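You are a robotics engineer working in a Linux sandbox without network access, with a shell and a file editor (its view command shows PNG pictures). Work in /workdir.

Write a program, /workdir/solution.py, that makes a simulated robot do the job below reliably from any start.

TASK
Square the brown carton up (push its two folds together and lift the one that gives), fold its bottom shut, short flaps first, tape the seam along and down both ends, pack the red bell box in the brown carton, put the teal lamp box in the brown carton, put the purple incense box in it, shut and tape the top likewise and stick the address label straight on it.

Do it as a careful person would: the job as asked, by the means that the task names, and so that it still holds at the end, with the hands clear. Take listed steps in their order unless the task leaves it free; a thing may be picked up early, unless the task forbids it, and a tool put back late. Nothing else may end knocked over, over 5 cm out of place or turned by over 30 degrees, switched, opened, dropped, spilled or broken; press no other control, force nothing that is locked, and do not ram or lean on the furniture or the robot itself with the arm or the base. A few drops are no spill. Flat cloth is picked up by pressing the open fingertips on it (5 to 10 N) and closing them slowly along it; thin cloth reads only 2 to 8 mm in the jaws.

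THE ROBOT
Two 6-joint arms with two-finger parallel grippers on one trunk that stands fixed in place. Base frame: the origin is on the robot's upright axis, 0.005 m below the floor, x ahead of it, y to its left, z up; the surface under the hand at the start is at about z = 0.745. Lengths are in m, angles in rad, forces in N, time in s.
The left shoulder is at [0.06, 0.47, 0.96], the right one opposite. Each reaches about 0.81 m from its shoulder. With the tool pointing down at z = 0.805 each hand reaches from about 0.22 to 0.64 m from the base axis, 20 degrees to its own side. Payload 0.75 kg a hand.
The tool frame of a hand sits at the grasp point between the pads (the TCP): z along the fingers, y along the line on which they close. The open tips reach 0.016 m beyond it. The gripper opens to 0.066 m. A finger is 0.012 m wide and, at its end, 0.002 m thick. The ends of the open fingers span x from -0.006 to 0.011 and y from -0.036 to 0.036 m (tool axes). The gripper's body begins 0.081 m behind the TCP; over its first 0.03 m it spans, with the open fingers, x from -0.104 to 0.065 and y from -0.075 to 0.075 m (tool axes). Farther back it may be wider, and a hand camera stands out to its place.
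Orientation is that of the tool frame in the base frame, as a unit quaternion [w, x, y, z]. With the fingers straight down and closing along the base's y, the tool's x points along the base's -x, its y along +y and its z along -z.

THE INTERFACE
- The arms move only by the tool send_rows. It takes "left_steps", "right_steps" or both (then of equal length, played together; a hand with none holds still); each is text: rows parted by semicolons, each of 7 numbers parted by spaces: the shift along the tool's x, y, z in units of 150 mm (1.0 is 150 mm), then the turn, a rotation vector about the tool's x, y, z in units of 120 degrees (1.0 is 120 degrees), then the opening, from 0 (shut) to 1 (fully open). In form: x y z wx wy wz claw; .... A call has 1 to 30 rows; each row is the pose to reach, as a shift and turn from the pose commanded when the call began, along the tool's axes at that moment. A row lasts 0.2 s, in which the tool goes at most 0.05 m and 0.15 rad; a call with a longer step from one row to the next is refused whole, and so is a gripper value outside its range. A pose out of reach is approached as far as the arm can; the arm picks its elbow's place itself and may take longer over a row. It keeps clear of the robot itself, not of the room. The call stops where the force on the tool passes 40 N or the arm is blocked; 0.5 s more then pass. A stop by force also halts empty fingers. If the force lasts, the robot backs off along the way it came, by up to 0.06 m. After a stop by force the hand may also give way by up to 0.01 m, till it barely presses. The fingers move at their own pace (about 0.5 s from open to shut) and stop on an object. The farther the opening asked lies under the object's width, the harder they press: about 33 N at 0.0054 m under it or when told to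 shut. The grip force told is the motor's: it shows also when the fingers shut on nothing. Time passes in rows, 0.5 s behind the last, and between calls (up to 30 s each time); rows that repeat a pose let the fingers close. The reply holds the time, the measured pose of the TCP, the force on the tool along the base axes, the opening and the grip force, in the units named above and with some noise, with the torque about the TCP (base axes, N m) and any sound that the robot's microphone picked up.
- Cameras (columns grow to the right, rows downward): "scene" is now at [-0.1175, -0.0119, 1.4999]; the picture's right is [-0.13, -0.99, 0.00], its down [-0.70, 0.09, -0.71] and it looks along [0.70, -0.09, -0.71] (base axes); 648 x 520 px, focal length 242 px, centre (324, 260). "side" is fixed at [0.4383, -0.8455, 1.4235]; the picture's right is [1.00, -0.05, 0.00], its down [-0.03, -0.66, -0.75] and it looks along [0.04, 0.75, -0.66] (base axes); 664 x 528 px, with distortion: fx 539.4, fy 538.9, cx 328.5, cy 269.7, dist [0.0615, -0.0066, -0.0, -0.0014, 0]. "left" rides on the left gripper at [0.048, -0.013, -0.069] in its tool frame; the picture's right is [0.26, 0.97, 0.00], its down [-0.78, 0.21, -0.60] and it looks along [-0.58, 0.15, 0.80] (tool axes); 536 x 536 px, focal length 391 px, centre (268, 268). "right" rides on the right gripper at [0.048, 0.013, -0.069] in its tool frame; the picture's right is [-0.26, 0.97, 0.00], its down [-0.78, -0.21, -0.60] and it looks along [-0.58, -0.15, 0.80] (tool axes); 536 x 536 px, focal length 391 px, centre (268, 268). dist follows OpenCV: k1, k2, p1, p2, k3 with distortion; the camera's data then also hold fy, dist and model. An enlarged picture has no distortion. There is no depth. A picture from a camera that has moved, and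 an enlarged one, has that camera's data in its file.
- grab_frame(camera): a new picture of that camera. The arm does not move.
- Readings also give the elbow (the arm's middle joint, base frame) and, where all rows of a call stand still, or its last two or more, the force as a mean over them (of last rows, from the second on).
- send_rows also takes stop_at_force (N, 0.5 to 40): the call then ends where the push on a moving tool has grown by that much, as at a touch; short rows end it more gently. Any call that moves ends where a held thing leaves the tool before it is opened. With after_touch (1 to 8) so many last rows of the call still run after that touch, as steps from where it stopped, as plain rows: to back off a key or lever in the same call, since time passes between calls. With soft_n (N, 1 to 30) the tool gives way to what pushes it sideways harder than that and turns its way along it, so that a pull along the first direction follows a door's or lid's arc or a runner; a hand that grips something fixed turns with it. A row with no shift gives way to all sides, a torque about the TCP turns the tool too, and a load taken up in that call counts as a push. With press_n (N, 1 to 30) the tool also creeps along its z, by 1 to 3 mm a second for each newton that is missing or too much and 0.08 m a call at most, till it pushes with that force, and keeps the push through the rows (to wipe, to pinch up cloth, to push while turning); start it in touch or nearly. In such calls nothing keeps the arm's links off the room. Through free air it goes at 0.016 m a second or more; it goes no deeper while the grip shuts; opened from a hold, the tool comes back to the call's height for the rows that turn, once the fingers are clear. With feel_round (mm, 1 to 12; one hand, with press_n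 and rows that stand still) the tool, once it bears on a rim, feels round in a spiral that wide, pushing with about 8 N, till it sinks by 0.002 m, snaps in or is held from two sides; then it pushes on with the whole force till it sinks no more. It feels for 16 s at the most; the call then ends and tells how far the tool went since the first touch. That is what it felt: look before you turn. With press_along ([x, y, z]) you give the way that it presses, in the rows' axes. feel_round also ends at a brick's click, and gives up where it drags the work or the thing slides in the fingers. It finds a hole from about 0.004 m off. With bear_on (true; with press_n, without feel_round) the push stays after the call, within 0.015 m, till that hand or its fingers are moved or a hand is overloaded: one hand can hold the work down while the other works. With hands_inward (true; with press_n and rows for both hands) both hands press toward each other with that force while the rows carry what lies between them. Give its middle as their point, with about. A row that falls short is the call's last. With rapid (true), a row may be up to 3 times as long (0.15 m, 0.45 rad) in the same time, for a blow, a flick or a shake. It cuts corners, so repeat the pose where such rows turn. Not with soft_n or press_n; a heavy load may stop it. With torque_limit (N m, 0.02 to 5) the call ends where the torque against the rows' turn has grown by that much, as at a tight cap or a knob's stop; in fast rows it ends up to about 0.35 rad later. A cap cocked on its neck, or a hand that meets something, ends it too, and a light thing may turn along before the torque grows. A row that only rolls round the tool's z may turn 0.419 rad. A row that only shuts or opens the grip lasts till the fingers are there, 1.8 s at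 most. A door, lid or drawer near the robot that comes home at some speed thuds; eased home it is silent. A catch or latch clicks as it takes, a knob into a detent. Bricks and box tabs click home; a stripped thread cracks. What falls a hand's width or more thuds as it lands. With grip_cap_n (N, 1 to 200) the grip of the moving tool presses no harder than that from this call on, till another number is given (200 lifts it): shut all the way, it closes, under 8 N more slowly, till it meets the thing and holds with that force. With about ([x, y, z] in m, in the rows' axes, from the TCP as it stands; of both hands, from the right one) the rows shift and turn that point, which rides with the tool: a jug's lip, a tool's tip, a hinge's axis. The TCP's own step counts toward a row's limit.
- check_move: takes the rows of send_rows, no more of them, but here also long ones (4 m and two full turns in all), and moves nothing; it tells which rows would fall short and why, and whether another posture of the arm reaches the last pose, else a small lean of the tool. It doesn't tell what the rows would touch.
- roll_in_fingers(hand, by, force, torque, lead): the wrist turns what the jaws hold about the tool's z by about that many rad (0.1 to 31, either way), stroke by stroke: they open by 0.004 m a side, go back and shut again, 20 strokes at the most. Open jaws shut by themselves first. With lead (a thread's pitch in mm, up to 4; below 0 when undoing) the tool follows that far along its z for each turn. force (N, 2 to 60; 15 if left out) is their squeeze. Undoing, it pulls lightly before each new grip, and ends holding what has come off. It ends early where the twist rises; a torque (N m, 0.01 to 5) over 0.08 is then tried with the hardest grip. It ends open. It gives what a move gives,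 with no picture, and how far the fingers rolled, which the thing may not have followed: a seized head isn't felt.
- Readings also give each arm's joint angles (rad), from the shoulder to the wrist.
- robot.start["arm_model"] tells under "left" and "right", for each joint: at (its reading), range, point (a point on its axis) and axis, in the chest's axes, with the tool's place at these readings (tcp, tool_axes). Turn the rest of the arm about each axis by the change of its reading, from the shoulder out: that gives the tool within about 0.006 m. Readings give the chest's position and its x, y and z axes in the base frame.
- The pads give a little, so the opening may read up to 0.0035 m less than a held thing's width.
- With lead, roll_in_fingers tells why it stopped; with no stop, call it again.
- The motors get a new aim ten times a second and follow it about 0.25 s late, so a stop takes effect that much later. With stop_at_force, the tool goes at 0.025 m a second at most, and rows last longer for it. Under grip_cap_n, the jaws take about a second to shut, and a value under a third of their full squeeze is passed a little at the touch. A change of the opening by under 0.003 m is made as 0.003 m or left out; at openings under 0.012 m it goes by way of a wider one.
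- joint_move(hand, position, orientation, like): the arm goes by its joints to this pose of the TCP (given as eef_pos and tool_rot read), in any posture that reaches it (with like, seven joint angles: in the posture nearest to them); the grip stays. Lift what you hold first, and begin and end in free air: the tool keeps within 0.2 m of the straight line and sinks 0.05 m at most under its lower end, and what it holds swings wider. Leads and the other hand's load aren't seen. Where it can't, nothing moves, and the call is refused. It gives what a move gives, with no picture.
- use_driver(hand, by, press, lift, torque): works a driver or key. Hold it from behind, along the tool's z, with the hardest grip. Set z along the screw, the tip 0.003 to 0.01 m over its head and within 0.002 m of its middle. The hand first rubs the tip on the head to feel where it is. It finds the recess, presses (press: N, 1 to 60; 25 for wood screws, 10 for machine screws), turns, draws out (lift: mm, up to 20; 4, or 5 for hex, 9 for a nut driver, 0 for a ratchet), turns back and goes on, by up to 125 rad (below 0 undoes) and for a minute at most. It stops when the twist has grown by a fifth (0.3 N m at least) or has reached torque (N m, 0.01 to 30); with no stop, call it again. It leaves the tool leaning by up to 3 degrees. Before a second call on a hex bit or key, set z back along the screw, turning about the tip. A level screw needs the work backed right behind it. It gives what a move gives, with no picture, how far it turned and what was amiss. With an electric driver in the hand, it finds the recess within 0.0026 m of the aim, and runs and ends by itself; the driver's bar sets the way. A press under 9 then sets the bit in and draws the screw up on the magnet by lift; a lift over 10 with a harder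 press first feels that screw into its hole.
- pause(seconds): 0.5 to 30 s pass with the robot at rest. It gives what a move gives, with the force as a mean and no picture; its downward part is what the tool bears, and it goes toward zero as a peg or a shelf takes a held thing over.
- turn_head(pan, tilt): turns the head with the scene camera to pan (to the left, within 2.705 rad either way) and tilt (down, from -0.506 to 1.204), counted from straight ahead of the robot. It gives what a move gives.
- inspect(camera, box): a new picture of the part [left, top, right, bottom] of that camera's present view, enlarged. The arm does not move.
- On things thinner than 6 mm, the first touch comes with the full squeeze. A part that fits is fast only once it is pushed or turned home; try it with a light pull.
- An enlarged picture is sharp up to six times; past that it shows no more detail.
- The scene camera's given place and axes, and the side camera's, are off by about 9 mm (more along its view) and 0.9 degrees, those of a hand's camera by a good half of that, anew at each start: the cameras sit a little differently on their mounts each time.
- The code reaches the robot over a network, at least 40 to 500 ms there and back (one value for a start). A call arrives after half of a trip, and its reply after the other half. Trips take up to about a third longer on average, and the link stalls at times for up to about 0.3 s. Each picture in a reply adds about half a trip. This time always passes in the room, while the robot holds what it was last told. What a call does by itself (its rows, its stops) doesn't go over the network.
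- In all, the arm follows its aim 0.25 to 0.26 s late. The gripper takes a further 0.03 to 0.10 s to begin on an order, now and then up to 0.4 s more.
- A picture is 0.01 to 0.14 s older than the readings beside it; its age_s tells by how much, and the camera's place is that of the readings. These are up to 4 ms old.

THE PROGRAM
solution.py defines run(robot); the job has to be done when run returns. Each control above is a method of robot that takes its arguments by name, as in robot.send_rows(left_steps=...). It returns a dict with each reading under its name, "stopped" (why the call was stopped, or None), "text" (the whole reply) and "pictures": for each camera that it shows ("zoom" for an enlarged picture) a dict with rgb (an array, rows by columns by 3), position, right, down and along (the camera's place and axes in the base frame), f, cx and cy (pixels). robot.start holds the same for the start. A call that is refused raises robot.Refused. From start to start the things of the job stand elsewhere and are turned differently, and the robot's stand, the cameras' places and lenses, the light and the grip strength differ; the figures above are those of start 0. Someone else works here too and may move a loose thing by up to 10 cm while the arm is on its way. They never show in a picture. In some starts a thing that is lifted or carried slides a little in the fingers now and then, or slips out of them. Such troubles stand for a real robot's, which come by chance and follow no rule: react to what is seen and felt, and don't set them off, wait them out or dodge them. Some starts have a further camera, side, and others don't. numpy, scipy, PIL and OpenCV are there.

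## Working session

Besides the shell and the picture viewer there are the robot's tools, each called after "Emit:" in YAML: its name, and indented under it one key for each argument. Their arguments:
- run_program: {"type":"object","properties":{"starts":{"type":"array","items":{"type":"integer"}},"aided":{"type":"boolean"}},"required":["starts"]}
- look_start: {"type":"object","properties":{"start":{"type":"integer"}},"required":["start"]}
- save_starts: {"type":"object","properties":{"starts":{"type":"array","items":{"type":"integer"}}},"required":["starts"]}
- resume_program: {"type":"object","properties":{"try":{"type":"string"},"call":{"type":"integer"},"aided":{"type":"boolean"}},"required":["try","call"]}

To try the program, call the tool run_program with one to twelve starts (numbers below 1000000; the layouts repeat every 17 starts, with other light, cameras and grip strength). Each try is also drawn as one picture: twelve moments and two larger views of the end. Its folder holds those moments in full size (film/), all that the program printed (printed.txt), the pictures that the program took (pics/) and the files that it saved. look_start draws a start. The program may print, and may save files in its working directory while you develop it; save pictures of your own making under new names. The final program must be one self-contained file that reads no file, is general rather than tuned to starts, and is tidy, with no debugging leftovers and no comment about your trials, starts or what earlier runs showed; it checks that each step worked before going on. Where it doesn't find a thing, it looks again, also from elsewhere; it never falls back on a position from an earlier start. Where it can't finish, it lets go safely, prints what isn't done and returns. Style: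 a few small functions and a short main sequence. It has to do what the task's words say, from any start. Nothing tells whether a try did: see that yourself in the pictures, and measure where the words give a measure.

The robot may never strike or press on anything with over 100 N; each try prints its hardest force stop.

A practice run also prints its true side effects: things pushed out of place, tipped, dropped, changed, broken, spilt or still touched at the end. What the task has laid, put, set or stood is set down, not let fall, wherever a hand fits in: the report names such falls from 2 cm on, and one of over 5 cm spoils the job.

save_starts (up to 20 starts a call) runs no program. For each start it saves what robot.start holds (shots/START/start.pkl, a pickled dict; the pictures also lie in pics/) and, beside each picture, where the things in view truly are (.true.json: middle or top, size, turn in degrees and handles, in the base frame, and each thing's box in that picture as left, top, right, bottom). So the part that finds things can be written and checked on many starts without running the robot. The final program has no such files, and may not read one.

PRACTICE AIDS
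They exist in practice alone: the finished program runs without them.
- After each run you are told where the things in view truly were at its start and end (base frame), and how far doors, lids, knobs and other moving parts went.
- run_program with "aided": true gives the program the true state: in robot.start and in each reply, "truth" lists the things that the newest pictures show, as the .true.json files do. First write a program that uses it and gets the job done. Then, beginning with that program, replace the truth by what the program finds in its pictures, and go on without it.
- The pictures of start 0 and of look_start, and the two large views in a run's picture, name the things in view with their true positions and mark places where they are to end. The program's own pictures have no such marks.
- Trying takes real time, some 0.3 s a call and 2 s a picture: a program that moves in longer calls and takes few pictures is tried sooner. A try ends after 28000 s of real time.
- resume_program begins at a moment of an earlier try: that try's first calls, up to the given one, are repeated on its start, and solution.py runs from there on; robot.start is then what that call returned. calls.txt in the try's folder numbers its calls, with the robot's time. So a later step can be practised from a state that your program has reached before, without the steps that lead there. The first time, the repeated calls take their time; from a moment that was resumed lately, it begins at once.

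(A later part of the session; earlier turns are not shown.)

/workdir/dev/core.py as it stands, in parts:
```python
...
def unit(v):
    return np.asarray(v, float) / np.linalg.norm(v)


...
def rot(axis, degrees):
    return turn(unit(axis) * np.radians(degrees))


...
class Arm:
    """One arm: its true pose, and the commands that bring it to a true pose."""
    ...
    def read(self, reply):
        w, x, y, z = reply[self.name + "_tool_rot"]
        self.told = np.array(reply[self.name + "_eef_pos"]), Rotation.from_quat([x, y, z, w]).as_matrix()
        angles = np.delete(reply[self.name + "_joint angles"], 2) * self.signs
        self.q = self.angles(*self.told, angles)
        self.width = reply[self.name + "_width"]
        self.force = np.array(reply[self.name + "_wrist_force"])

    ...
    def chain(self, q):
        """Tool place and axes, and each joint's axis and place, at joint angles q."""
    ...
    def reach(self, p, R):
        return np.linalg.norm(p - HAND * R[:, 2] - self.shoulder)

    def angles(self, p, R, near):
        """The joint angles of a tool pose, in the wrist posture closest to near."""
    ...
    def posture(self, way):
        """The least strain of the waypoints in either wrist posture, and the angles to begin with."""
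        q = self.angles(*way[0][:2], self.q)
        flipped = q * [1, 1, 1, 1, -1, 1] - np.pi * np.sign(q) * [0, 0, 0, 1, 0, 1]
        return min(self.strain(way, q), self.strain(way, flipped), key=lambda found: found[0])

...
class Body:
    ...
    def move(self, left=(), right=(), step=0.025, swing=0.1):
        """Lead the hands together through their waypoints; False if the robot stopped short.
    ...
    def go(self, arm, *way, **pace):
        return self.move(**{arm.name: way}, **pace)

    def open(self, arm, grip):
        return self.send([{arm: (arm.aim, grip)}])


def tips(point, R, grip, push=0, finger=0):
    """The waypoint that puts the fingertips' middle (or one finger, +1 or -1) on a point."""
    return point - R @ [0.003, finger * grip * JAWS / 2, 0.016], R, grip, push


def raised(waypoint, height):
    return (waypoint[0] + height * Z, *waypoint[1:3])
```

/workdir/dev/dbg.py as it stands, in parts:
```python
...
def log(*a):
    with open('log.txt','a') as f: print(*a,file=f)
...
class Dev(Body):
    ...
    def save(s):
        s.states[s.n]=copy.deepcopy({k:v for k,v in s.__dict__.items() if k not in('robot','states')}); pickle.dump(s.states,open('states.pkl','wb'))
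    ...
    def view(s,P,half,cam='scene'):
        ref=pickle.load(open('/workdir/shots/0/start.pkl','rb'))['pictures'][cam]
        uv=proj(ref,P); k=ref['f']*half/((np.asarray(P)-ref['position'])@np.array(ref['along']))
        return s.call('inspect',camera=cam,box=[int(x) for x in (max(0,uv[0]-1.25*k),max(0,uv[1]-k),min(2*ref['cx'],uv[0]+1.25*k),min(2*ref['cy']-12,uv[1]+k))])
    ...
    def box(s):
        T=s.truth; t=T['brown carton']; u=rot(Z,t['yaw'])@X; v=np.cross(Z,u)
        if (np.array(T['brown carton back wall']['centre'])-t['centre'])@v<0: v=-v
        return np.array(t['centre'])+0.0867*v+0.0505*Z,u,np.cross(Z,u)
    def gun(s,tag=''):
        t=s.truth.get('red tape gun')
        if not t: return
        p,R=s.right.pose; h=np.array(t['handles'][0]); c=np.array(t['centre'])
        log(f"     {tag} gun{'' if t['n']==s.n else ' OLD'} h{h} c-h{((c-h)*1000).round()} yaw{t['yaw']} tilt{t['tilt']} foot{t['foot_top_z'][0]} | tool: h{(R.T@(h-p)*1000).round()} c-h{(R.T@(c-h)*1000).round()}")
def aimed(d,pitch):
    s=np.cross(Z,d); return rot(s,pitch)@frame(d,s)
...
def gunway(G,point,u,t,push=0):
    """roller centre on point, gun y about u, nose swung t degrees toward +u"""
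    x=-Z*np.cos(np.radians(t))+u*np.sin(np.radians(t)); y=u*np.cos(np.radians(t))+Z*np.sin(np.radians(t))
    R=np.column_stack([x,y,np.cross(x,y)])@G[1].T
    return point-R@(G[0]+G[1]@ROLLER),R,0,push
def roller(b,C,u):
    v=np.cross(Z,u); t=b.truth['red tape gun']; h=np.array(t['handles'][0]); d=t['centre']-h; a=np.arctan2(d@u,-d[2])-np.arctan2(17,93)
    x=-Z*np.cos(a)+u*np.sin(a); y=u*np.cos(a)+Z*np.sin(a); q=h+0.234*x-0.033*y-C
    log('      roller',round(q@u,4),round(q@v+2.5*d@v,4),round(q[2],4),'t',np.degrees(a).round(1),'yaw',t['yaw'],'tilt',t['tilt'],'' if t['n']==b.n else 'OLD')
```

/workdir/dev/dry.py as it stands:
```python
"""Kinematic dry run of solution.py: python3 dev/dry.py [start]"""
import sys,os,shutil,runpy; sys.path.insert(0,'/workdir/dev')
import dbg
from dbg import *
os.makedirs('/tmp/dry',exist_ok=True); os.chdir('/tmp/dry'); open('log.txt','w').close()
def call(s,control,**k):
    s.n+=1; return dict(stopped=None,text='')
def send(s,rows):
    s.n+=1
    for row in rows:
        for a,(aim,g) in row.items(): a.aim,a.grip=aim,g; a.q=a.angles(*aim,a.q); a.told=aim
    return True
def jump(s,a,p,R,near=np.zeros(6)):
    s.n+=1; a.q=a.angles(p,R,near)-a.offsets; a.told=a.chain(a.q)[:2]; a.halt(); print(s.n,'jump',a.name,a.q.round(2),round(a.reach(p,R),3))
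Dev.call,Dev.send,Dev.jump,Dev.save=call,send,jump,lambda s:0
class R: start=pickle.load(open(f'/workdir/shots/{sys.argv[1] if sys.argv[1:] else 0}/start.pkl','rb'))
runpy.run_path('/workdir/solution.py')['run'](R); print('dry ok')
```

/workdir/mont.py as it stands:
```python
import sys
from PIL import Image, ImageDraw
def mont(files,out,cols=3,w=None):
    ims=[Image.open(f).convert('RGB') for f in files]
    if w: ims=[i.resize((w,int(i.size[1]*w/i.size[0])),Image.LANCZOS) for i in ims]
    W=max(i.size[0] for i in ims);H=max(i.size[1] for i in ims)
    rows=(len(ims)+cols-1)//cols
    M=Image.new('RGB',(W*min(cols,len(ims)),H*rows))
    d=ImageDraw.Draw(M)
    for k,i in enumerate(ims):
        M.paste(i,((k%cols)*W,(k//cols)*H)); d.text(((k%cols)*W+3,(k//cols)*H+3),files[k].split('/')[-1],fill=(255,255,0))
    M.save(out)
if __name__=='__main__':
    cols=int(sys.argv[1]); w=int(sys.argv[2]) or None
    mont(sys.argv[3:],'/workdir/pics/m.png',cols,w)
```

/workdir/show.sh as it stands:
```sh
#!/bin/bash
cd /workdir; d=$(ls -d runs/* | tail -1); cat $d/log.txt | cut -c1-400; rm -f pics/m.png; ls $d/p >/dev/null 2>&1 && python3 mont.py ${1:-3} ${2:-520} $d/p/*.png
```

```bash
cd /workdir && ./show.sh 4 480 | sed 's/yaw [-0-9.]* tilt.*//'
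```

```text
[-0.0074  0.057   1.8782 -1.1177 -0.988   0.993 ] [-0.0357  0.0647  1.8672 -1.0646 -0.9686  0.9806]
[137] up | l [ 0.337 -0.1    0.95 ] e[2 0 4] a0.9 F[ 0 -2 16] w65.9 r0.47 | r [ 0.556 -0.343  1.186] e[-3  1  2] a0.4 F[ 1 -1  2] w21.8 r0.40
      carton [0.329, -0.214, 0.881] yaw-45.0 tilt90 bbf=90 fbf=90 ftf=1 lbf=90 ltf=1 lw=88 rbf=96 rw=88 
      gun h[ 0.547 -0.356  1.207] c-h[ 52.  28. -75.] yaw46.0 tilt127 foot0.992 | tool: h[-23.  -3. -11.] c-h[ 84. -17.  42.]
[138] loose | l [ 0.337 -0.1    0.95 ] e[2 0 4] a0.9 F[ 0 -3 16] w65.9 r0.47 | r [ 0.555 -0.341  1.185] e[-4  2  0] a0.3 F[-2  1  0] w21.8 r0.40
      carton [0.329, -0.214, 0.881] yaw-45.0 tilt90 bbf=90 fbf=90 ftf=1 lbf=90 ltf=1 lw=88 rbf=96 rw=88 
      gun h[ 0.561 -0.34   1.215] c-h[ 12. -12. -94.] yaw92.0 tilt90 foot0.967 | tool: h[-29.  -3.  10.] c-h[ 93. -17. -16.]
[139] tight | l [ 0.337 -0.1    0.95 ] e[2 0 4] a0.9 F[ 0 -1 16] w65.9 r0.47 | r [ 0.555 -0.341  1.185] e[-4  2  0] a0.3 F[ 0  0 -1] w21.8 r0.40
      carton [0.329, -0.214, 0.881] yaw-45.0 tilt90 bbf=90 fbf=90 ftf=1 lbf=90 ltf=1 lw=88 rbf=96 rw=88 
      gun h[ 0.561 -0.34   1.215] c-h[ 12. -12. -94.] yaw92.0 tilt90 foot0.967 | tool: h[-29.  -3.  10.] c-h[ 93. -17. -16.]
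      roller 0.1375 0.0011 -0.0574 t -56.0 
      roller 0.1372 0.0011 -0.0536 t -55.4 
      roller 0.1378 -0.0014 -0.0493 t -54.7 
      roller 0.1376 -0.0014 -0.0415 t -54.1 
[146] send_rows: None ['heard: rip']
      roller 0.1378 0.0004 -0.0329 t -54.0 
      roller 0.137 0.0004 -0.0254 t -54.4 
      roller 0.1379 -0.0007 -0.0158 t -54.3 
      roller 0.137 -0.0018 -0.0084 t -54.4 
      roller 0.1331 0.0014 0.0035 t -55.7 
      roller 0.1329 0.0004 0.0114 t -55.4 
[153] send_rows: None ['heard: rip']
      roller 0.1165 -0.0011 0.0121 t -9.1 
      roller 0.1049 -0.0014 0.0117 t -9.5 
[155] send_rows: None ['heard: rip']
      roller 0.094 -0.0025 0.0122 t -9.9 
      roller 0.0862 -0.0032 0.0122 t -9.9 
      roller 0.0787 -0.0021 0.0117 t -9.5 
[158] send_rows: None ['heard: rip']
      roller 0.0678 -0.0032 0.0122 t -9.9 
      roller 0.0613 -0.0032 0.0111 t -9.1 
[160] send_rows: None ['heard: rip']
      roller 0.0516 -0.0039 0.0132 t -9.9 
      roller 0.0433 -0.0021 0.0127 t -9.5 
[162] send_rows: None ['heard: rip']
      roller 0.0348 -0.0021 0.0127 t -9.5 
      roller 0.0243 -0.0028 0.0117 t -9.5 
[164] send_rows: None ['heard: rip']
      roller 0.0168 -0.0039 0.0111 t -9.1 
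      roller 0.0049 -0.0039 0.0122 t -9.9 
[166] send_rows: None ['heard: rip']
      roller -0.0026 -0.0028 0.0117 t -9.5 
[166] half | l [ 0.337 -0.1    0.95 ] e[2 0 4] a0.9 F[ 1 -1 16] w65.9 r0.47 | r [ 0.432 -0.203  1.14 ] e[ 1 -2 -4] a1.8 F[10  4  1] w21.8 r0.30
      carton [0.329, -0.214, 0.881] yaw-45.0 tilt90 bbf=90 fbf=90 ftf=1 lbf=90 ltf=1 lw=88 rbf=96 rw=88 
      roller -0.0026 -0.0028 0.0117 t -9.5 
[170] side hold | l [ 0.398 -0.053  0.951] e[ 0 -1  3] a0.4 F[ 4 -2 20] w0.0 r0.49 | r [ 0.432 -0.203  1.14 ] e[ 0 -2 -4] a1.9 F[11  4  1] w21.8 r0.30
      carton [0.329, -0.214, 0.881] yaw-45.0 tilt90 bbf=90 fbf=90 ftf=1 lbf=90 ltf=1 lw=88 rbf=96 rw=88 
      roller -0.0043 -0.0046 0.0122 t -9.9 
      roller -0.0142 -0.0046 0.0122 t -9.9 
[173] send_rows: None ['heard: rip']
      roller -0.0272 -0.0028 0.0127 t -10.4 
      roller -0.0368 -0.0032 0.0122 t -9.9 
[175] send_rows: None ['heard: rip']
      roller -0.0467 -0.0046 0.0122 t -9.9 
      roller -0.0573 -0.0039 0.0122 t -9.9 
[177] send_rows: None ['heard: rip']
      roller -0.0684 -0.0057 0.0117 t -9.5 
      roller -0.0806 -0.0046 0.0122 t -9.9 
[179] send_rows: None ['heard: rip']
      roller -0.0886 -0.0046 0.0121 t -9.1 
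[180] send_rows: None ['heard: rip']
      roller -0.1023 -0.0021 0.0117 t -9.5 
      roller -0.1146 -0.0032 0.0122 t -9.9 
      roller -0.1287 -0.0053 0.0082 t -9.9 
[182] end | l [ 0.398 -0.053  0.951] e[ 0 -1  2] a0.5 F[ 2 -2 21] w0.0 r0.48 | r [ 0.346 -0.113  1.135] e[ 0  2 -9] a2.3 F[-4 -7 -2] w21.8 r0.30
      carton [0.329, -0.214, 0.881] yaw-45.0 tilt90 bbf=90 fbf=90 ftf=1 lbf=90 ltf=1 lw=88 rbf=96 rw=88 
      roller -0.1287 -0.0053 0.0082 t -9.9 
[184] turned | l [ 0.398 -0.053  0.951] e[ 0 -1  3] a0.5 F[ 3 -2 21] w0.0 r0.48 | r [0.178 0.052 1.08 ] e[ 1 -1  4] a1.7 F[  2 -12  -2] w21.8 r0.38
      carton [0.329, -0.214, 0.881] yaw-45.0 tilt90 bbf=90 fbf=90 ftf=1 lbf=90 ltf=1 lw=88 rbf=96 rw=88 
      roller -0.148 -0.0021 0.0064 t 55.9 
      roller -0.1368 -0.0028 -0.0023 t 55.3 
      roller -0.1376 -0.0021 -0.015 t 54.8 
      roller -0.1371 -0.0039 -0.0244 t 54.9 
      roller -0.1367 -0.0039 -0.0355 t 54.6 
      roller -0.1369 -0.0028 -0.046 t 54.8 
      roller -0.1376 -0.0021 -0.056 t 54.8 
      roller -0.1374 -0.0032 -0.0665 t 54.6 
[192] down | l [ 0.398 -0.053  0.951] e[ 0 -1  2] a0.5 F[ 2 -2 20] w0.0 r0.48 | r [0.191 0.044 1.01 ] e[ 8 -3  3] a2.4 F[-1  2  1] w21.8 r0.36
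      carton [0.329, -0.214, 0.881] yaw-45.0 tilt90 bbf=90 fbf=90 ftf=1 lbf=90 ltf=1 lw=88 rbf=96 rw=88 
      roller -0.1374 -0.0032 -0.0665 t 54.6 
[194] send_rows: None ['heard: snap']
[194] cut | l [ 0.398 -0.053  0.951] e[ 0 -1  2] a0.5 F[ 3 -2 20] w0.0 r0.49 | r [ 0.253 -0.023  1.188] e[ 0 -1  1] a0.8 F[ -1   2 -13] w21.8 r0.37
      carton [0.329, -0.214, 0.881] yaw-45.0 tilt90 bbf=90 fbf=90 ftf=1 lbf=90 ltf=1 lw=88 rbf=96 rw=88 
      roller -0.2309 -0.0025 0.0555 t -2.2 
```

View /workdir/pics/m.png

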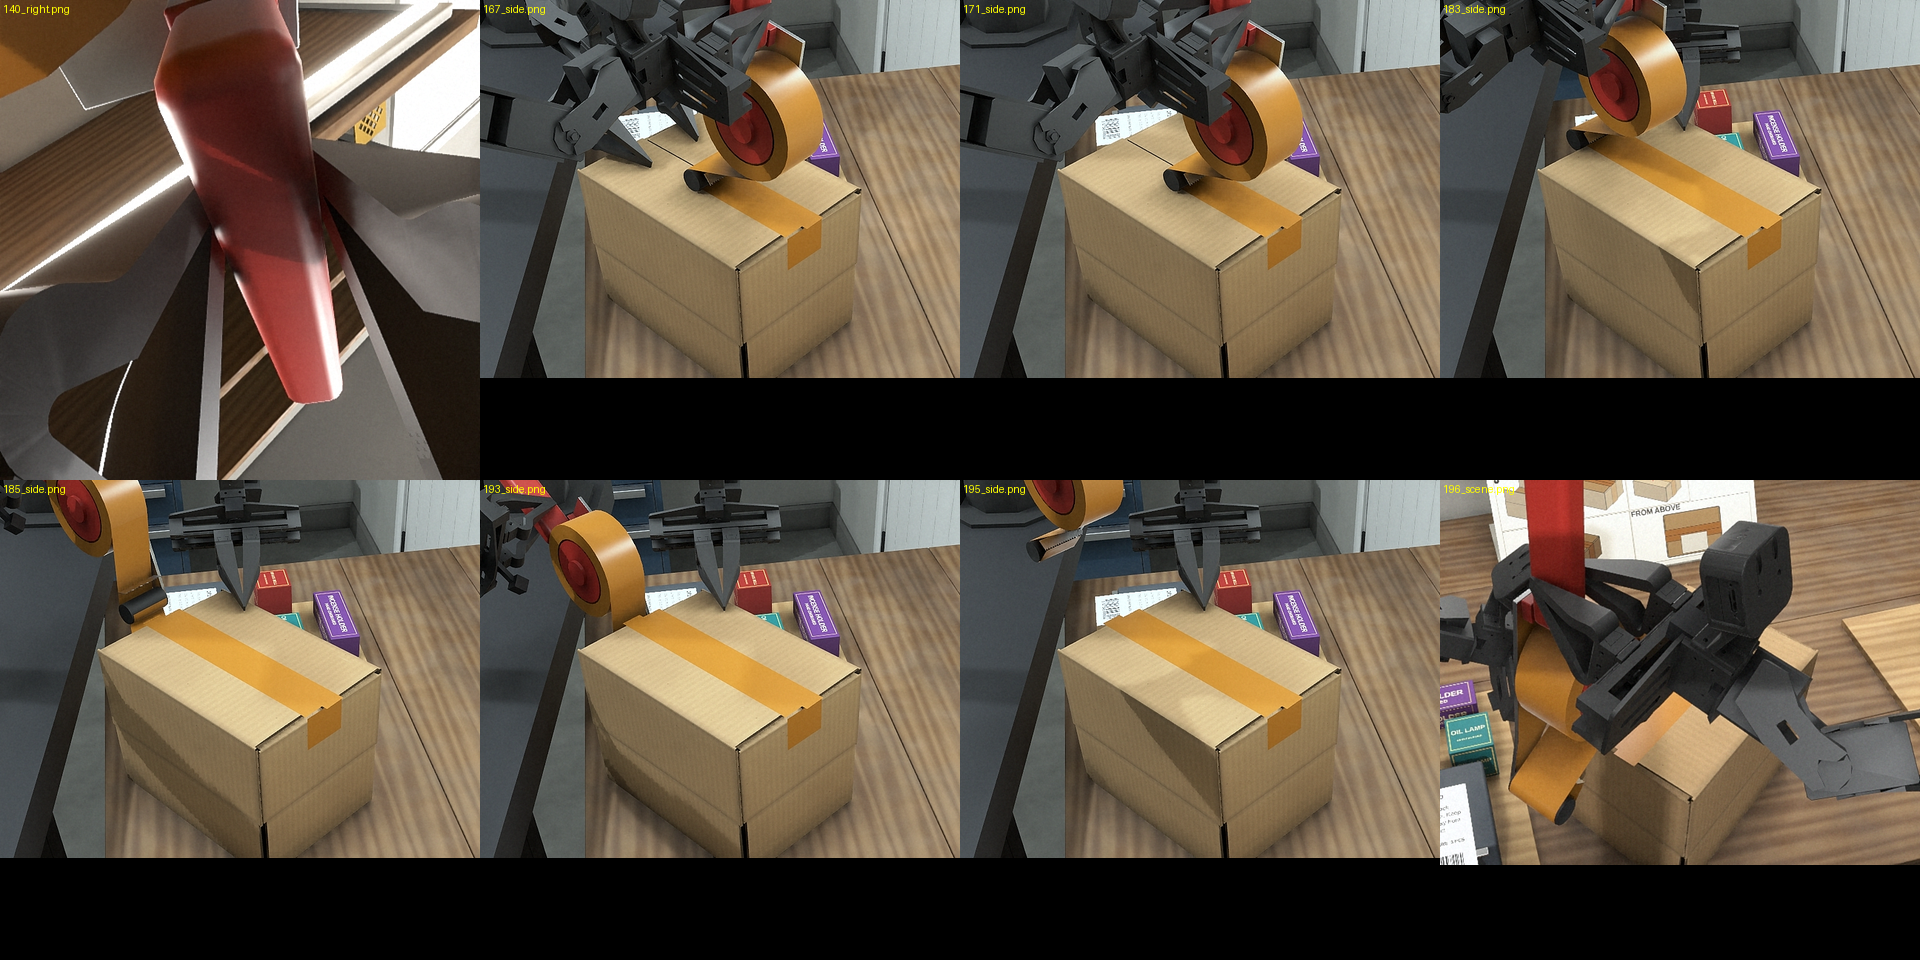

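```bash
cd /workdir
cat > solution.py <<'EOF'
import sys; sys.path.insert(0,'/workdir/dev')
from dbg import *
def run(robot):
    b=Dev(robot,('048_start0',184)); l,r=b.left,b.right
    C=np.array([0.3935,-0.1555,0.934]); u=rot(Z,-45)@X; v=np.cross(Z,u)
    x=unit([93,0,-16]); G=(np.array([-.029,-.003,.010]),np.column_stack([x,-Y,np.cross(x,-Y)])); V=C
    E=C+0.1233*u; F=C-0.1233*u; rr=0.0125
    W=lambda p,t,push=0:gunway(G,p,u,t,push)
    def rep(tag,cam='scene'):
        b.rep(tag); roller(b,C,u); b.view(V,0.2,cam)
    def step(w):
        b.go(r,w,step=0.005); roller(b,C,u)
    step(W(F-0.018*u-0.008*Z,58))
    for z in np.arange(-0.008,-0.061,-0.008): step(W(F-(rr-0.008)*u+z*Z,58,7*u))
    rep('down')
    b.go(r,W(F-0.04*u-0.06*Z,45),W(F-0.1*u-0.04*Z,20),W(F-0.1*u+0.05*Z,0),W(E+0.1*u+0.06*Z,0),step=0.015); rep('cut')
    b.save()
EOF
python3 dev/dry.py
```

```text
dry ok
```

Emit:
resume_program:
  try: "048_start0"
  call: 184
  aided: true

```text
start 0: the program ran to its end; ended at 460 s after 12 calls; force stops 0; side effects: order gun is still touched; carton back bottom is still touched; picture: runs/049_start0/film.png
truly, at the start (base frame, m): brown carton middle [0.411, -0.132, 0.747], turned -82.0 degrees; red bell box middle [0.431, 0.189, 0.794], turned -82.0 degrees; brown carton inside top [0.367, -0.138, 0.833], turned -82.0 degrees; teal lamp box middle [0.445, 0.09, 0.787], turned -82.0 degrees; purple incense box middle [0.522, 0.151, 0.775], turned -82.0 degrees; address label middle [0.3, 0.12, 0.832], turned -82.0 degrees; label feeder middle [0.325, 0.124, 0.794], turned -82.0 degrees; order board middle [0.394, 0.133, 0.751], turned -82.0 degrees; brown carton back bottom flap middle [0.342, -0.313, 0.756], turned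 to 0.0 degrees (shut 90.0, open 0.0); brown carton front bottom flap middle [0.318, -0.145, 0.747], turned to 0.0 degrees (shut 90.0, open 0.0); brown carton back wall middle [0.435, -0.3, 0.756], turned to 178.0 degrees (shut 90.0, open 0.0); brown carton left bottom flap middle [0.317, -0.11, 0.753], turned to 0.0 degrees (shut 90.0, open 0.0); brown carton left wall middle [0.406, -0.097, 0.753], turned to 2.0 degrees (shut 90.0, open 0.0); brown carton right bottom flap middle [0.351, -0.348, 0.75], turned to -0.0 degrees (shut 90.0, open 0.0); brown carton right wall middle [0.44, -0.335, 0.75], turned to 2.0 degrees (shut 90.0, open 0.0); brown carton left top flap middle [0.495, -0.085, 0.753], turned to 0.0 degrees (shut 90.0, open 0.0)
truly, at the end (base frame, m): brown carton middle [0.329, -0.214, 0.881], turned -45.0 degrees; red bell box middle [0.431, 0.189, 0.794], turned -82.0 degrees; brown carton inside top [0.391, -0.153, 0.926], turned -45.0 degrees; teal lamp box middle [0.445, 0.09, 0.787], turned -82.0 degrees; purple incense box middle [0.522, 0.152, 0.775], turned -82.0 degrees; address label middle [0.3, 0.12, 0.832], turned -82.0 degrees; brown carton back bottom flap middle [0.427, -0.127, 0.932], turned to 90.3 degrees (shut 90.0, open 0.0); brown carton left bottom flap middle [0.337, -0.1, 0.928], turned to 90.0 degrees (shut 90.0, open 0.0); red tape gun middle [0.586, -0.347, 1.137], turned 136.0 degrees; brown carton back wall middle [0.458, -0.097, 0.881], turned to 92.2 degrees (shut 90.0, open 0.0); brown carton left wall middle [0.308, -0.069, 0.881], turned to 87.8 degrees (shut 90.0, open 0.0); brown carton front bottom flap middle [0.36, -0.184, 0.932], turned to 90.2 degrees (shut 90.0, open 0.0); brown carton right bottom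 flap middle [0.45, -0.211, 0.924], turned to 95.7 degrees (shut 90.0, open 0.0); brown carton left top flap middle [0.309, -0.069, 0.791], turned to 1.3 degrees (shut 90.0, open 0.0); brown carton right wall middle [0.479, -0.242, 0.881], turned to 87.8 degrees (shut 90.0, open 0.0); brown carton front top flap middle [0.33, -0.213, 0.787], turned to 1.2 degrees (shut 90.0, open 0.0)
truly, parts that move: brown carton back bottom flap turns from 90 (shut) to 0 (open) degrees: 0 at the start, 0 to 90.3 on the way, 90.3 at the end; brown carton front bottom flap turns from 90 (shut) to 0 (open) degrees: 0 at the start, 0 to 90.3 on the way, 90.2 at the end; brown carton back wall turns from 90 (shut) to 0 (open) degrees: 178 at the start, 92.2 to 178 on the way, 92.2 at the end; brown carton left bottom flap turns from 90 (shut) to 0 (open) degrees: 0 at the start, 0 to 90 on the way, 90 at the end; brown carton left wall turns from 90 (shut) to 0 (open) degrees: 2 at the start, 2 to 87.8 on the way, 87.8 at the end; brown carton right bottom flap turns from 90 (shut) to 0 (open) degrees: -0 at the start, -0 to 95.7 on the way, 95.7 at the end; brown carton right wall turns from 90 (shut) to 0 (open) degrees: 2 at the start, 2 to 87.8 on the way, 87.8 at the end; brown carton left top flap turns from 90 (shut) to 0 (open) degrees: 0 at the start, 0 to 1.3 on the way, 1.3 at the end
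```

```bash
cd /workdir && ./show.sh 2 480 | sed 's/yaw [-0-9.]* tilt.*//'
```

```text
      roller -0.1454 -0.0032 -0.0101 t 56.0 
      roller -0.1378 -0.0032 -0.021 t 52.0 
      roller -0.137 -0.0039 -0.027 t 52.0 
      roller -0.1363 -0.0032 -0.034 t 52.0 
      roller -0.1358 -0.0049 -0.0424 t 52.2 
      roller -0.1365 -0.0042 -0.0514 t 52.2 
      roller -0.1372 -0.006 -0.0605 t 51.5 
      roller -0.1362 -0.0042 -0.0675 t 51.8 
[192] down | l [ 0.398 -0.053  0.951] e[ 0 -1  3] a0.5 F[ 3 -2 21] w0.0 r0.48 | r [0.197 0.039 1.016] e[ 8 -3  5] a3.5 F[-3  5  3] w21.8 r0.36
      carton [0.329, -0.214, 0.881] yaw-45.0 tilt90 bbf=90 fbf=90 ftf=1 lbf=90 ltf=1 lw=88 rbf=96 rw=88 
      roller -0.1362 -0.0042 -0.0675 t 51.8 
[194] send_rows: None ['heard: snap']
[195] cut | l [ 0.398 -0.053  0.951] e[ 0 -1  3] a0.6 F[ 3 -2 21] w0.0 r0.49 | r [ 0.569 -0.338  1.201] e[0 0 4] a0.4 F[-12   2  -5] w21.8 r0.42
      carton [0.329, -0.214, 0.881] yaw-45.0 tilt90 bbf=90 fbf=90 ftf=1 lbf=90 ltf=1 lw=88 rbf=96 rw=88 
      roller 0.2153 -0.0011 0.0645 t -2.2 
```

View /workdir/pics/m.png

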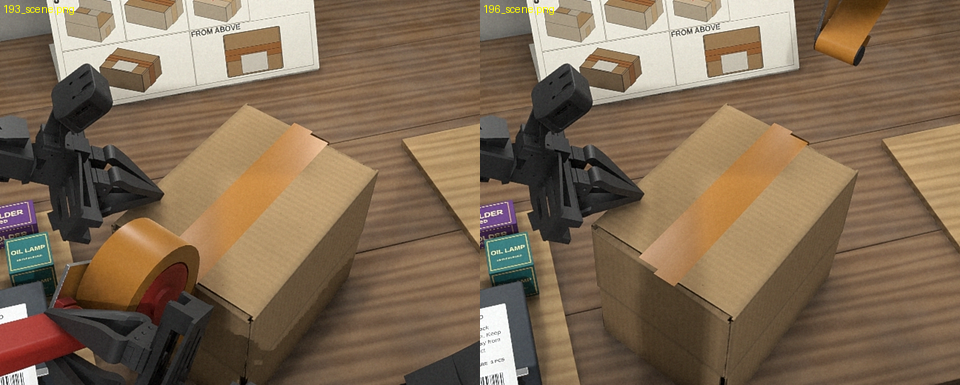

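```bash
cd /workdir && python3 - <<'EOF'
s=open('solution.py').read()
s=s.replace("""    step(W(F-0.018*u-0.008*Z,58))
    for z in np.arange(-0.008,-0.061,-0.008): step(W(F-(rr-0.008)*u+z*Z,58,7*u))""","""    step(W(F-0.018*u+0.002*Z,78))
    for z in np.arange(-0.002,-0.051,-0.006): step(W(F-(rr-0.002)*u+z*Z,78,7*u))""")
open('solution.py','w').write(s)
EOF
python3 dev/dry.py
```

```text
dry ok
```

Emit:
resume_program:
  try: "048_start0"
  call: 184
  aided: true

```text
start 0: the program ran to its end; ended at 465 s after 14 calls; force stops 0; side effects: order gun is still touched; carton back bottom is still touched; picture: runs/050_start0/film.png
truly, at the start (base frame, m): brown carton middle [0.411, -0.132, 0.747], turned -82.0 degrees; red bell box middle [0.431, 0.189, 0.794], turned -82.0 degrees; brown carton inside top [0.367, -0.138, 0.833], turned -82.0 degrees; teal lamp box middle [0.445, 0.09, 0.787], turned -82.0 degrees; purple incense box middle [0.522, 0.151, 0.775], turned -82.0 degrees; address label middle [0.3, 0.12, 0.832], turned -82.0 degrees; label feeder middle [0.325, 0.124, 0.794], turned -82.0 degrees; order board middle [0.394, 0.133, 0.751], turned -82.0 degrees; brown carton back bottom flap middle [0.342, -0.313, 0.756], turned to 0.0 degrees (shut 90.0, open 0.0); brown carton front bottom flap middle [0.318, -0.145, 0.747], turned to 0.0 degrees (shut 90.0, open 0.0); brown carton back wall middle [0.435, -0.3, 0.756], turned to 178.0 degrees (shut 90.0, open 0.0); brown carton left bottom flap middle [0.317, -0.11, 0.753], turned to 0.0 degrees (shut 90.0, open 0.0); brown carton left wall middle [0.406, -0.097, 0.753], turned to 2.0 degrees (shut 90.0, open 0.0); brown carton right bottom flap middle [0.351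, -0.348, 0.75], turned to -0.0 degrees (shut 90.0, open 0.0); brown carton right wall middle [0.44, -0.335, 0.75], turned to 2.0 degrees (shut 90.0, open 0.0); brown carton left top flap middle [0.495, -0.085, 0.753], turned to 0.0 degrees (shut 90.0, open 0.0)
truly, at the end (base frame, m): brown carton middle [0.33, -0.214, 0.881], turned -45.0 degrees; red bell box middle [0.431, 0.189, 0.794], turned -82.0 degrees; brown carton inside top [0.391, -0.153, 0.926], turned -45.0 degrees; teal lamp box middle [0.445, 0.09, 0.787], turned -82.0 degrees; purple incense box middle [0.522, 0.152, 0.775], turned -82.0 degrees; address label middle [0.3, 0.12, 0.832], turned -82.0 degrees; brown carton back bottom flap middle [0.427, -0.127, 0.932], turned to 90.3 degrees (shut 90.0, open 0.0); brown carton left bottom flap middle [0.337, -0.101, 0.928], turned to 90.0 degrees (shut 90.0, open 0.0); red tape gun middle [0.586, -0.348, 1.134], turned 151.0 degrees; brown carton back wall middle [0.458, -0.097, 0.881], turned to 92.2 degrees (shut 90.0, open 0.0); brown carton left wall middle [0.308, -0.069, 0.881], turned to 87.8 degrees (shut 90.0, open 0.0); brown carton front bottom flap middle [0.36, -0.184, 0.932], turned to 90.2 degrees (shut 90.0, open 0.0); brown carton right bottom flap middle [0.45, -0.211, 0.924], turned to 95.7 degrees (shut 90.0, open 0.0); brown carton back top flap middle [0.458, -0.097, 0.787], turned to 0.0 degrees (shut 90.0, open 0.0); brown carton left top flap middle [0.309, -0.07, 0.791], turned to 1.3 degrees (shut 90.0, open 0.0); brown carton right wall middle [0.479, -0.242, 0.881], turned to 87.8 degrees (shut 90.0, open 0.0)
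truly, parts that move: brown carton back bottom flap turns from 90 (shut) to 0 (open) degrees: 0 at the start, 0 to 90.3 on the way, 90.3 at the end; brown carton front bottom flap turns from 90 (shut) to 0 (open) degrees: 0 at the start, 0 to 90.2 on the way, 90.2 at the end; brown carton back wall turns from 90 (shut) to 0 (open) degrees: 178 at the start, 92.2 to 178 on the way, 92.2 at the end; brown carton left bottom flap turns from 90 (shut) to 0 (open) degrees: 0 at the start, 0 to 90 on the way, 90 at the end; brown carton left wall turns from 90 (shut) to 0 (open) degrees: 2 at the start, 2 to 87.8 on the way, 87.8 at the end; brown carton right bottom flap turns from 90 (shut) to 0 (open) degrees: -0 at the start, -0 to 95.7 on the way, 95.7 at the end; brown carton right wall turns from 90 (shut) to 0 (open) degrees: 2 at the start, 2 to 87.8 on the way, 87.8 at the end; brown carton left top flap turns from 90 (shut) to 0 (open) degrees: 0 at the start, 0 to 1.3 on the way, 1.3 at the end
```

```bash
cd /workdir && ./show.sh 2 480 | sed 's/yaw [-0-9.]* tilt.*//'
```

```text
      roller -0.1437 -0.0039 -0.0027 t 76.0 
[186] send_rows: None ['heard: rip']
      roller -0.1374 -0.0035 -0.0144 t 74.2 
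      roller -0.1377 -0.0046 -0.0178 t 73.6 
[188] send_rows: None ['heard: rip']
      roller -0.1366 -0.0064 -0.0214 t 74.2 
      roller -0.137 -0.0053 -0.0298 t 73.6 
      roller -0.1377 -0.0064 -0.0377 t 73.6 
[191] send_rows: None ['heard: rip']
      roller -0.136 -0.0074 -0.0416 t 74.2 
      roller -0.137 -0.0074 -0.0498 t 73.6 
      roller -0.137 -0.0074 -0.0568 t 73.6 
      roller -0.137 -0.0074 -0.0618 t 73.6 
[194] down | l [ 0.398 -0.053  0.951] e[ 0 -1  3] a0.6 F[ 3 -2 21] w0.0 r0.48 | r [0.163 0.07  0.959] e[ 4 -2  4] a2.6 F[-3  3  2] w21.8 r0.38
      carton [0.33, -0.214, 0.881] yaw-45.0 tilt90 bbf=90 fbf=90 lbf=90 ltf=1 lw=88 rbf=96 rw=88 
      roller -0.137 -0.0074 -0.0618 t 73.6 
[196] send_rows: None ['heard: snap']
[197] cut | l [ 0.398 -0.053  0.951] e[ 0 -1  3] a0.6 F[ 3 -3 21] w0.0 r0.48 | r [ 0.569 -0.338  1.198] e[0 0 0] a0.4 F[-13   0  -6] w21.8 r0.42
      carton [0.33, -0.214, 0.881] yaw-45.0 tilt90 bbf=90 fbf=90 lbf=90 ltf=1 lw=88 rbf=96 rw=88 
      roller 0.2177 0.0 0.0612 t -1.8 
```

View /workdir/pics/m.png

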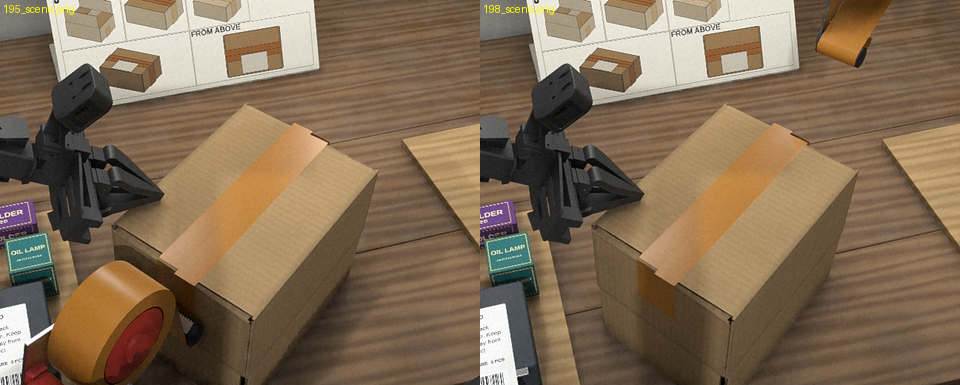

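```bash
cd /workdir
cat >> dev/dbg.py <<'EOF'
def swing(b,a,w,near=np.zeros(6)):
    q0=a.angles(*a.goal,a.q); q1=a.angles(*w[:2],near)
    return b.go(a,*[a.chain(q)[:2] for q in np.linspace(q0,q1,int(np.abs(q1-q0).max()/0.1)+2)[1:]],step=0.04,swing=0.14)
def enter(b,a,way):
    s,q=a.posture(way); log('enter',a.name,s,q)
    assert s<np.inf
    swing(b,a,way[0],q)
EOF
cat > solution.py <<'EOF'
import sys; sys.path.insert(0,'/workdir/dev')
from dbg import *
def run(robot):
    b=Dev(robot,('050_start0',197)); l,r=b.left,b.right
    C=np.array([0.3935,-0.1555,0.861]); u=rot(Z,-45)@X; v=np.cross(Z,u)
    a=rot(Z,8)@X; h=np.array([0.364,-0.585,0.786])
    R=aimed(-a,90); p=h+0.035*a-0.012*Z
    swing(b,r,tips(p+0.3*Z,R,0)); b.go(r,tips(p+0.08*Z,R,0),step=0.015); b.gun(); b.go(r,tips(p,R,0),step=0.006); b.gun()
    r.weight=0; b.open(r,0.8); b.gun(); b.go(r,tips(p+0.2*Z,R,1)); b.gun()
    b.go(l,raised(l.goal,0.08))
    RL=aimed(u,25); E=C+0.1233*u; F=C-0.1233*u
    A=[tips(F-0.04*u+0.14*Z,RL,0),tips(F-0.02*u,RL,0)]
    enter(b,l,A); b.go(l,*A)
    def RR(phi): return rot(u,phi)@aimed(-u,31*np.cos(np.radians(phi))-3)
    ways=[[tips(E+0.04*u+0.14*Z,RR(180*s),1),tips(E+0.02*u,RR(180*s),1)]+[tips(E+0.08*Z,RR(f*s),1,-14*u) for f in range(180,-1,-10)] for s in (1,-1)]
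    log([r.posture(w) for w in ways])
    B=min(ways,key=lambda w:r.posture(w)[0]); enter(b,r,B); b.go(r,*B[:2]); b.rep('near',C,cam='side')
    b.move(left=[tips(F,RL,0),tips(F,RL,0,14*u)],right=[tips(E,B[0][1],1),tips(E,B[0][1],1,-14*u)],step=0.005); b.rep('clamp',C,cam='side')
    L=tips(F+0.08*Z,RL,0,14*u)
    b.move(left=[L],right=[B[2]],step=0.008); b.rep('lift',C,cam='side')
    for k in (3,9,15):
        b.go(r,*B[k:k+6]); b.rep('roll',C,cam='side')
    b.move(left=[tips(F-0.0435*Z,RL,0,14*u)],right=[tips(E-0.0435*Z,RR(0),1,-14*u)],step=0.008); b.rep('down',C,cam='side')
    b.move(left=[tips(F-0.0435*Z,RL,0),tips(F-0.0435*Z-0.02*u,RL,0)],right=[tips(E-0.0435*Z,RR(0),1),tips(E-0.0435*Z+0.02*u,RR(0),1)],step=0.008); b.rep('free',C,cam='side')
EOF
python3 dev/dry.py; grep -v '^ ' /tmp/dry/log.txt | cut -c1-200 | head -5
```

```text
enter left 1.1695469168436237 [-1.3576  0.2044  1.8773 -1.5627 -0.5129  1.2958]
[(inf, array([0.1232, 0.999 , 0.4136, 0.9456, 2.2037, 1.3087])), (inf, array([0.1232, 0.999 , 0.4136, 0.9456, 2.2037, 1.3087]))]
enter right inf [0.1232 0.999  0.4136 0.9456 2.2037 1.3087]Traceback (most recent call last):
  File "/workdir/dev/dry.py", line 17, in <module>
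    runpy.run_path('/workdir/solution.py')['run'](R); print('dry ok')
    ~~~~~~~~~~~~~~~~~~~~~~~~~~~~~~~~~~~~~~~~~~~~~^^^
  File "/workdir/solution.py", line 17, in run
    B=min(ways,key=lambda w:r.posture(w)[0]); enter(b,r,B); b.go(r,*B[:2]); b.rep('near',C,cam='side')
                                              ~~~~~^^^^^^^
  File "/workdir/dev/dbg.py", line 90, in enter
    assert s<np.inf
           ^^^^^^^^
AssertionError
```

```bash
cd /workdir && cat > /tmp/f2.py <<'EOF'
import sys,pickle; sys.path.insert(0,'/workdir/dev')
from dbg import *
st=pickle.load(open('/workdir/shots/0/start.pkl','rb')); r=Arm('right',st)
for C in ((.3935,-.1555),(.47,-.12),(.45,-.22)):
  for az in (-45,-60,-70,-80):
    u=rot(Z,az)@X; E=np.r_[C,.861]+.1233*u
    def RR(phi): return rot(u,phi)@aimed(-u,31*np.cos(np.radians(phi))-3)
    o=''
    for s in (1,-1):
        way=[tips(E+0.02*u,RR(180*s),1)]+[tips(E+0.08*Z,RR(f*s),1,-14*u) for f in range(180,-1,-10)]+[tips(E-0.044*Z+0.02*u,RR(0),1)]
        Q=[r.angles(*way[0][:2],np.zeros(6))]
        for w in way: Q.append(r.angles(*w[:2],Q[-1]))
        Q=np.array(Q); o+=f' | {Q[:,3:].min(0).round(2)} {Q[:,3:].max(0).round(2)} r{max(r.reach(*w[:2]) for w in way):.2f}'
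    print(C,az,o)
EOF
python3 /tmp/f2.py
```

```text
(0.3935, -0.1555) -45  | [ 0.77  1.83 -3.03] [1.45 2.44 3.1 ] r0.62 | [ 0.77  1.73 -2.25] [1.42 2.38 1.04] r0.61
(0.3935, -0.1555) -60  | [ 0.84  1.57 -2.99] [1.29 2.12 3.1 ] r0.55 | [ 0.84  1.49 -2.38] [1.31 2.06 1.  ] r0.54
(0.3935, -0.1555) -70  | [ 0.89  1.41 -3.07] [1.36 1.95 3.  ] r0.50 | [ 0.92  1.34 -2.45] [1.4  1.9  0.99] r0.49
(0.3935, -0.1555) -80  | [ 0.95  1.25 -2.9 ] [1.47 1.8  3.14] r0.45 | [ 1.    1.2  -2.53] [1.52 1.76 0.99] r0.44
(0.47, -0.12) -45  | [ 0.9   1.98 -3.01] [1.55 2.41 3.1 ] r0.70 | [ 0.9   1.86 -1.95] [1.55 2.35 1.36] r0.70
(0.47, -0.12) -60  | [ 0.88  1.62 -3.12] [1.53 2.24 3.02] r0.63 | [ 0.88  1.53 -2.09] [1.51 2.17 1.24] r0.62
(0.47, -0.12) -70  | [ 0.92  1.44 -3.09] [1.43 2.02 3.01] r0.58 | [ 0.93  1.34 -2.22] [1.46 1.96 1.17] r0.57
(0.47, -0.12) -80  | [ 0.98  1.27 -2.99] [1.53 1.82 3.07] r0.53 | [ 1.01  1.17 -2.32] [1.57 1.77 1.15] r0.52
(0.45, -0.22) -45  | [ 0.84  2.04 -3.01] [1.54 2.54 3.1 ] r0.67 | [ 0.84  1.94 -2.06] [1.54 2.49 1.26] r0.66
(0.45, -0.22) -60  | [ 0.79  1.75 -3.07] [1.29 2.39 3.05] r0.61 | [ 0.79  1.66 -2.28] [1.3  2.29 1.04] r0.60
(0.45, -0.22) -70  | [ 0.84  1.59 -2.97] [1.29 2.13 3.11] r0.56 | [ 0.84  1.49 -2.36] [1.32 2.07 1.01] r0.55
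(0.45, -0.22) -80  | [ 0.89  1.42 -3.05] [1.36 1.96 3.02] r0.51 | [ 0.92  1.34 -2.43] [1.4  1.91 1.  ] r0.50
```

```bash
cd /workdir && python3 - <<'EOF'
s=open('solution.py').read()
s=s.replace("""    b.go(l,raised(l.goal,0.08))
""","""    T=C+0.073*Z; RL=aimed(rot(Z,-75)@X,30)
    b.go(l,raised(l.goal,0.03),tips(T+0.03*Z,RL,0),tips(T+0.004*Z,RL,0,-5*Z),step=0.01)
    A=[tips(T+rot(Z,f)@(0.1*u+d*v)+z*Z,rot(Z,f)@aimed(v,90),0) for f,d,z in ((0,.12,.1),(0,.12,-.02),(0,.1,-.02),(-10,.1,-.02),(-20,.1,-.02),(-27,.1,-.02),(-27,.12,-.02),(-27,.12,.1))]
    b.open(r,0); enter(b,r,A); b.go(r,*A,step=0.01); b.go(l,raised(l.goal,0.08)); b.rep('yawed')
    if hasattr(robot,'send_rows'): C,u,v=b.box(); C[2]=0.861
    else: u=rot(Z,-70)@X
""")
open('solution.py','w').write(s)
EOF
python3 dev/dry.py; grep -v '^ ' /tmp/dry/log.txt | cut -c1-200 | head -5
```

```text
enter right inf [ 0.5926  0.9166  0.201  -0.      2.0239 -0.1927]Traceback (most recent call last):
  File "/workdir/dev/dry.py", line 17, in <module>
    runpy.run_path('/workdir/solution.py')['run'](R); print('dry ok')
    ~~~~~~~~~~~~~~~~~~~~~~~~~~~~~~~~~~~~~~~~~~~~~^^^
  File "/workdir/solution.py", line 13, in run
    b.open(r,0); enter(b,r,A); b.go(r,*A,step=0.01); b.go(l,raised(l.goal,0.08)); b.rep('yawed')
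                 ~~~~~^^^^^^^
  File "/workdir/dev/dbg.py", line 90, in enter
    assert s<np.inf
           ^^^^^^^^
AssertionError
```

```bash
cd /workdir && sed -i 's/aimed(v,90),0) for f,d,z in ((0,.12,.1)/aimed(v,78),0) for f,d,z in ((0,.12,.04)/; s/(-27,.12,.1))/(-27,.12,.04))/' solution.py && python3 dev/dry.py; grep -v '^ ' /tmp/dry/log.txt | cut -c1-200 | head -5
```

```text
dry ok
enter right 2.9061934548772594 [ 0.577   0.7761  0.6152  0.0431  1.5453 -0.2051]
[208] yawed | l [ 0.387 -0.142  1.074] e[-4  2 45] a3.9 F[ 3 -3 21] w0.0 r0.56 | r [ 0.538 -0.215  1.021] e[ 0 -1 31] a3.4 F[-13   0  -6] w21.8 r0.55
enter left 1.7722466715416743 [-0.9405  0.1387  1.9709 -1.8934  0.2684  2.026 ]
[(inf, array([-0.019 ,  0.3811,  1.519 ,  0.8907,  1.6724,  1.0918])), (np.float64(0.9902628312062528), array([-0.019 ,  0.3811,  1.519 ,  0.8907,  1.6724,  1.0918]))]
enter right 0.9902628312062528 [-0.019   0.3811  1.519   0.8907  1.6724  1.0918]
```

Emit:
resume_program:
  try: "050_start0"
  call: 197
  aided: true

```text
start 0: the program ran to its end; ended at 538 s after 30 calls; force stops 2, the hardest at 40 N; side effects: carton back bottom is still touched; carton right bottom is still touched; carton front bottom is still touched; picture: runs/051_start0/film.png
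truly, at the start (base frame, m): brown carton middle [0.411, -0.132, 0.747], turned -82.0 degrees; red bell box middle [0.431, 0.189, 0.794], turned -82.0 degrees; brown carton inside top [0.367, -0.138, 0.833], turned -82.0 degrees; teal lamp box middle [0.445, 0.09, 0.787], turned -82.0 degrees; purple incense box middle [0.522, 0.151, 0.775], turned -82.0 degrees; address label middle [0.3, 0.12, 0.832], turned -82.0 degrees; label feeder middle [0.325, 0.124, 0.794], turned -82.0 degrees; order board middle [0.394, 0.133, 0.751], turned -82.0 degrees; brown carton back bottom flap middle [0.342, -0.313, 0.756], turned to 0.0 degrees (shut 90.0, open 0.0); brown carton front bottom flap middle [0.318, -0.145, 0.747], turned to 0.0 degrees (shut 90.0, open 0.0); brown carton back wall middle [0.435, -0.3, 0.756], turned to 178.0 degrees (shut 90.0, open 0.0); brown carton left bottom flap middle [0.317, -0.11, 0.753], turned to 0.0 degrees (shut 90.0, open 0.0); brown carton left wall middle [0.406, -0.097, 0.753], turned to 2.0 degrees (shut 90.0, open 0.0); brown carton right bottom flap middle [0.351, -0.348, 0.75], turned to -0.0 degrees (shut 90.0, open 0.0); brown carton right wall middle [0.44, -0.335, 0.75], turned to 2.0 degrees (shut 90.0, open 0.0); brown carton left top flap middle [0.495, -0.085, 0.753], turned to 0.0 degrees (shut 90.0, open 0.0)
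truly, at the end (base frame, m): brown carton middle [0.33, -0.21, 0.881], turned -42.0 degrees; red bell box middle [0.431, 0.189, 0.794], turned -82.0 degrees; brown carton inside top [0.388, -0.146, 0.926], turned -42.0 degrees; teal lamp box middle [0.445, 0.09, 0.787], turned -82.0 degrees; purple incense box middle [0.522, 0.152, 0.775], turned -82.0 degrees; address label middle [0.3, 0.12, 0.832], turned -82.0 degrees; brown carton left bottom flap middle [0.332, -0.096, 0.928], turned to 90.0 degrees (shut 90.0, open 0.0); brown carton left wall middle [0.301, -0.066, 0.881], turned to 87.7 degrees (shut 90.0, open 0.0); brown carton right bottom flap middle [0.451, -0.201, 0.919], turned to 102.1 degrees (shut 90.0, open 0.0); brown carton right wall middle [0.481, -0.23, 0.881], turned to 87.7 degrees (shut 90.0, open 0.0); brown carton front bottom flap middle [0.359, -0.178, 0.932], turned to 90.1 degrees (shut 90.0, open 0.0); brown carton back bottom flap middle [0.423, -0.118, 0.932], turned to 90.3 degrees (shut 90.0, open 0.0); brown carton back wall middle [0.452, -0.086, 0.881], turned to 92.3 degrees (shut 90.0, open 0.0); brown carton left top flap middle [0.301, -0.067, 0.791], turned to 1.2 degrees (shut 90.0, open 0.0); brown carton right top flap middle [0.481, -0.23, 0.791], turned to -0.0 degrees (shut 90.0, open 0.0); brown carton back top flap middle [0.451, -0.087, 0.787], turned to 1.6 degrees (shut 90.0, open 0.0)
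truly, parts that move: brown carton back bottom flap turns from 90 (shut) to 0 (open) degrees: 0 at the start, 0 to 90.3 on the way, 90.3 at the end; brown carton front bottom flap turns from 90 (shut) to 0 (open) degrees: 0 at the start, 0 to 90.2 on the way, 90.1 at the end; brown carton back wall turns from 90 (shut) to 0 (open) degrees: 178 at the start, 92.2 to 178 on the way, 92.3 at the end; brown carton left bottom flap turns from 90 (shut) to 0 (open) degrees: 0 at the start, 0 to 90 on the way, 90 at the end; brown carton left wall turns from 90 (shut) to 0 (open) degrees: 2 at the start, 2 to 87.8 on the way, 87.7 at the end; brown carton right bottom flap turns from 90 (shut) to 0 (open) degrees: -0 at the start, -0 to 103.7 on the way, 102.1 at the end; brown carton right wall turns from 90 (shut) to 0 (open) degrees: 2 at the start, 2 to 87.8 on the way, 87.7 at the end; brown carton left top flap turns from 90 (shut) to 0 (open) degrees: 0 at the start, 0 to 1.3 on the way, 1.2 at the end
```

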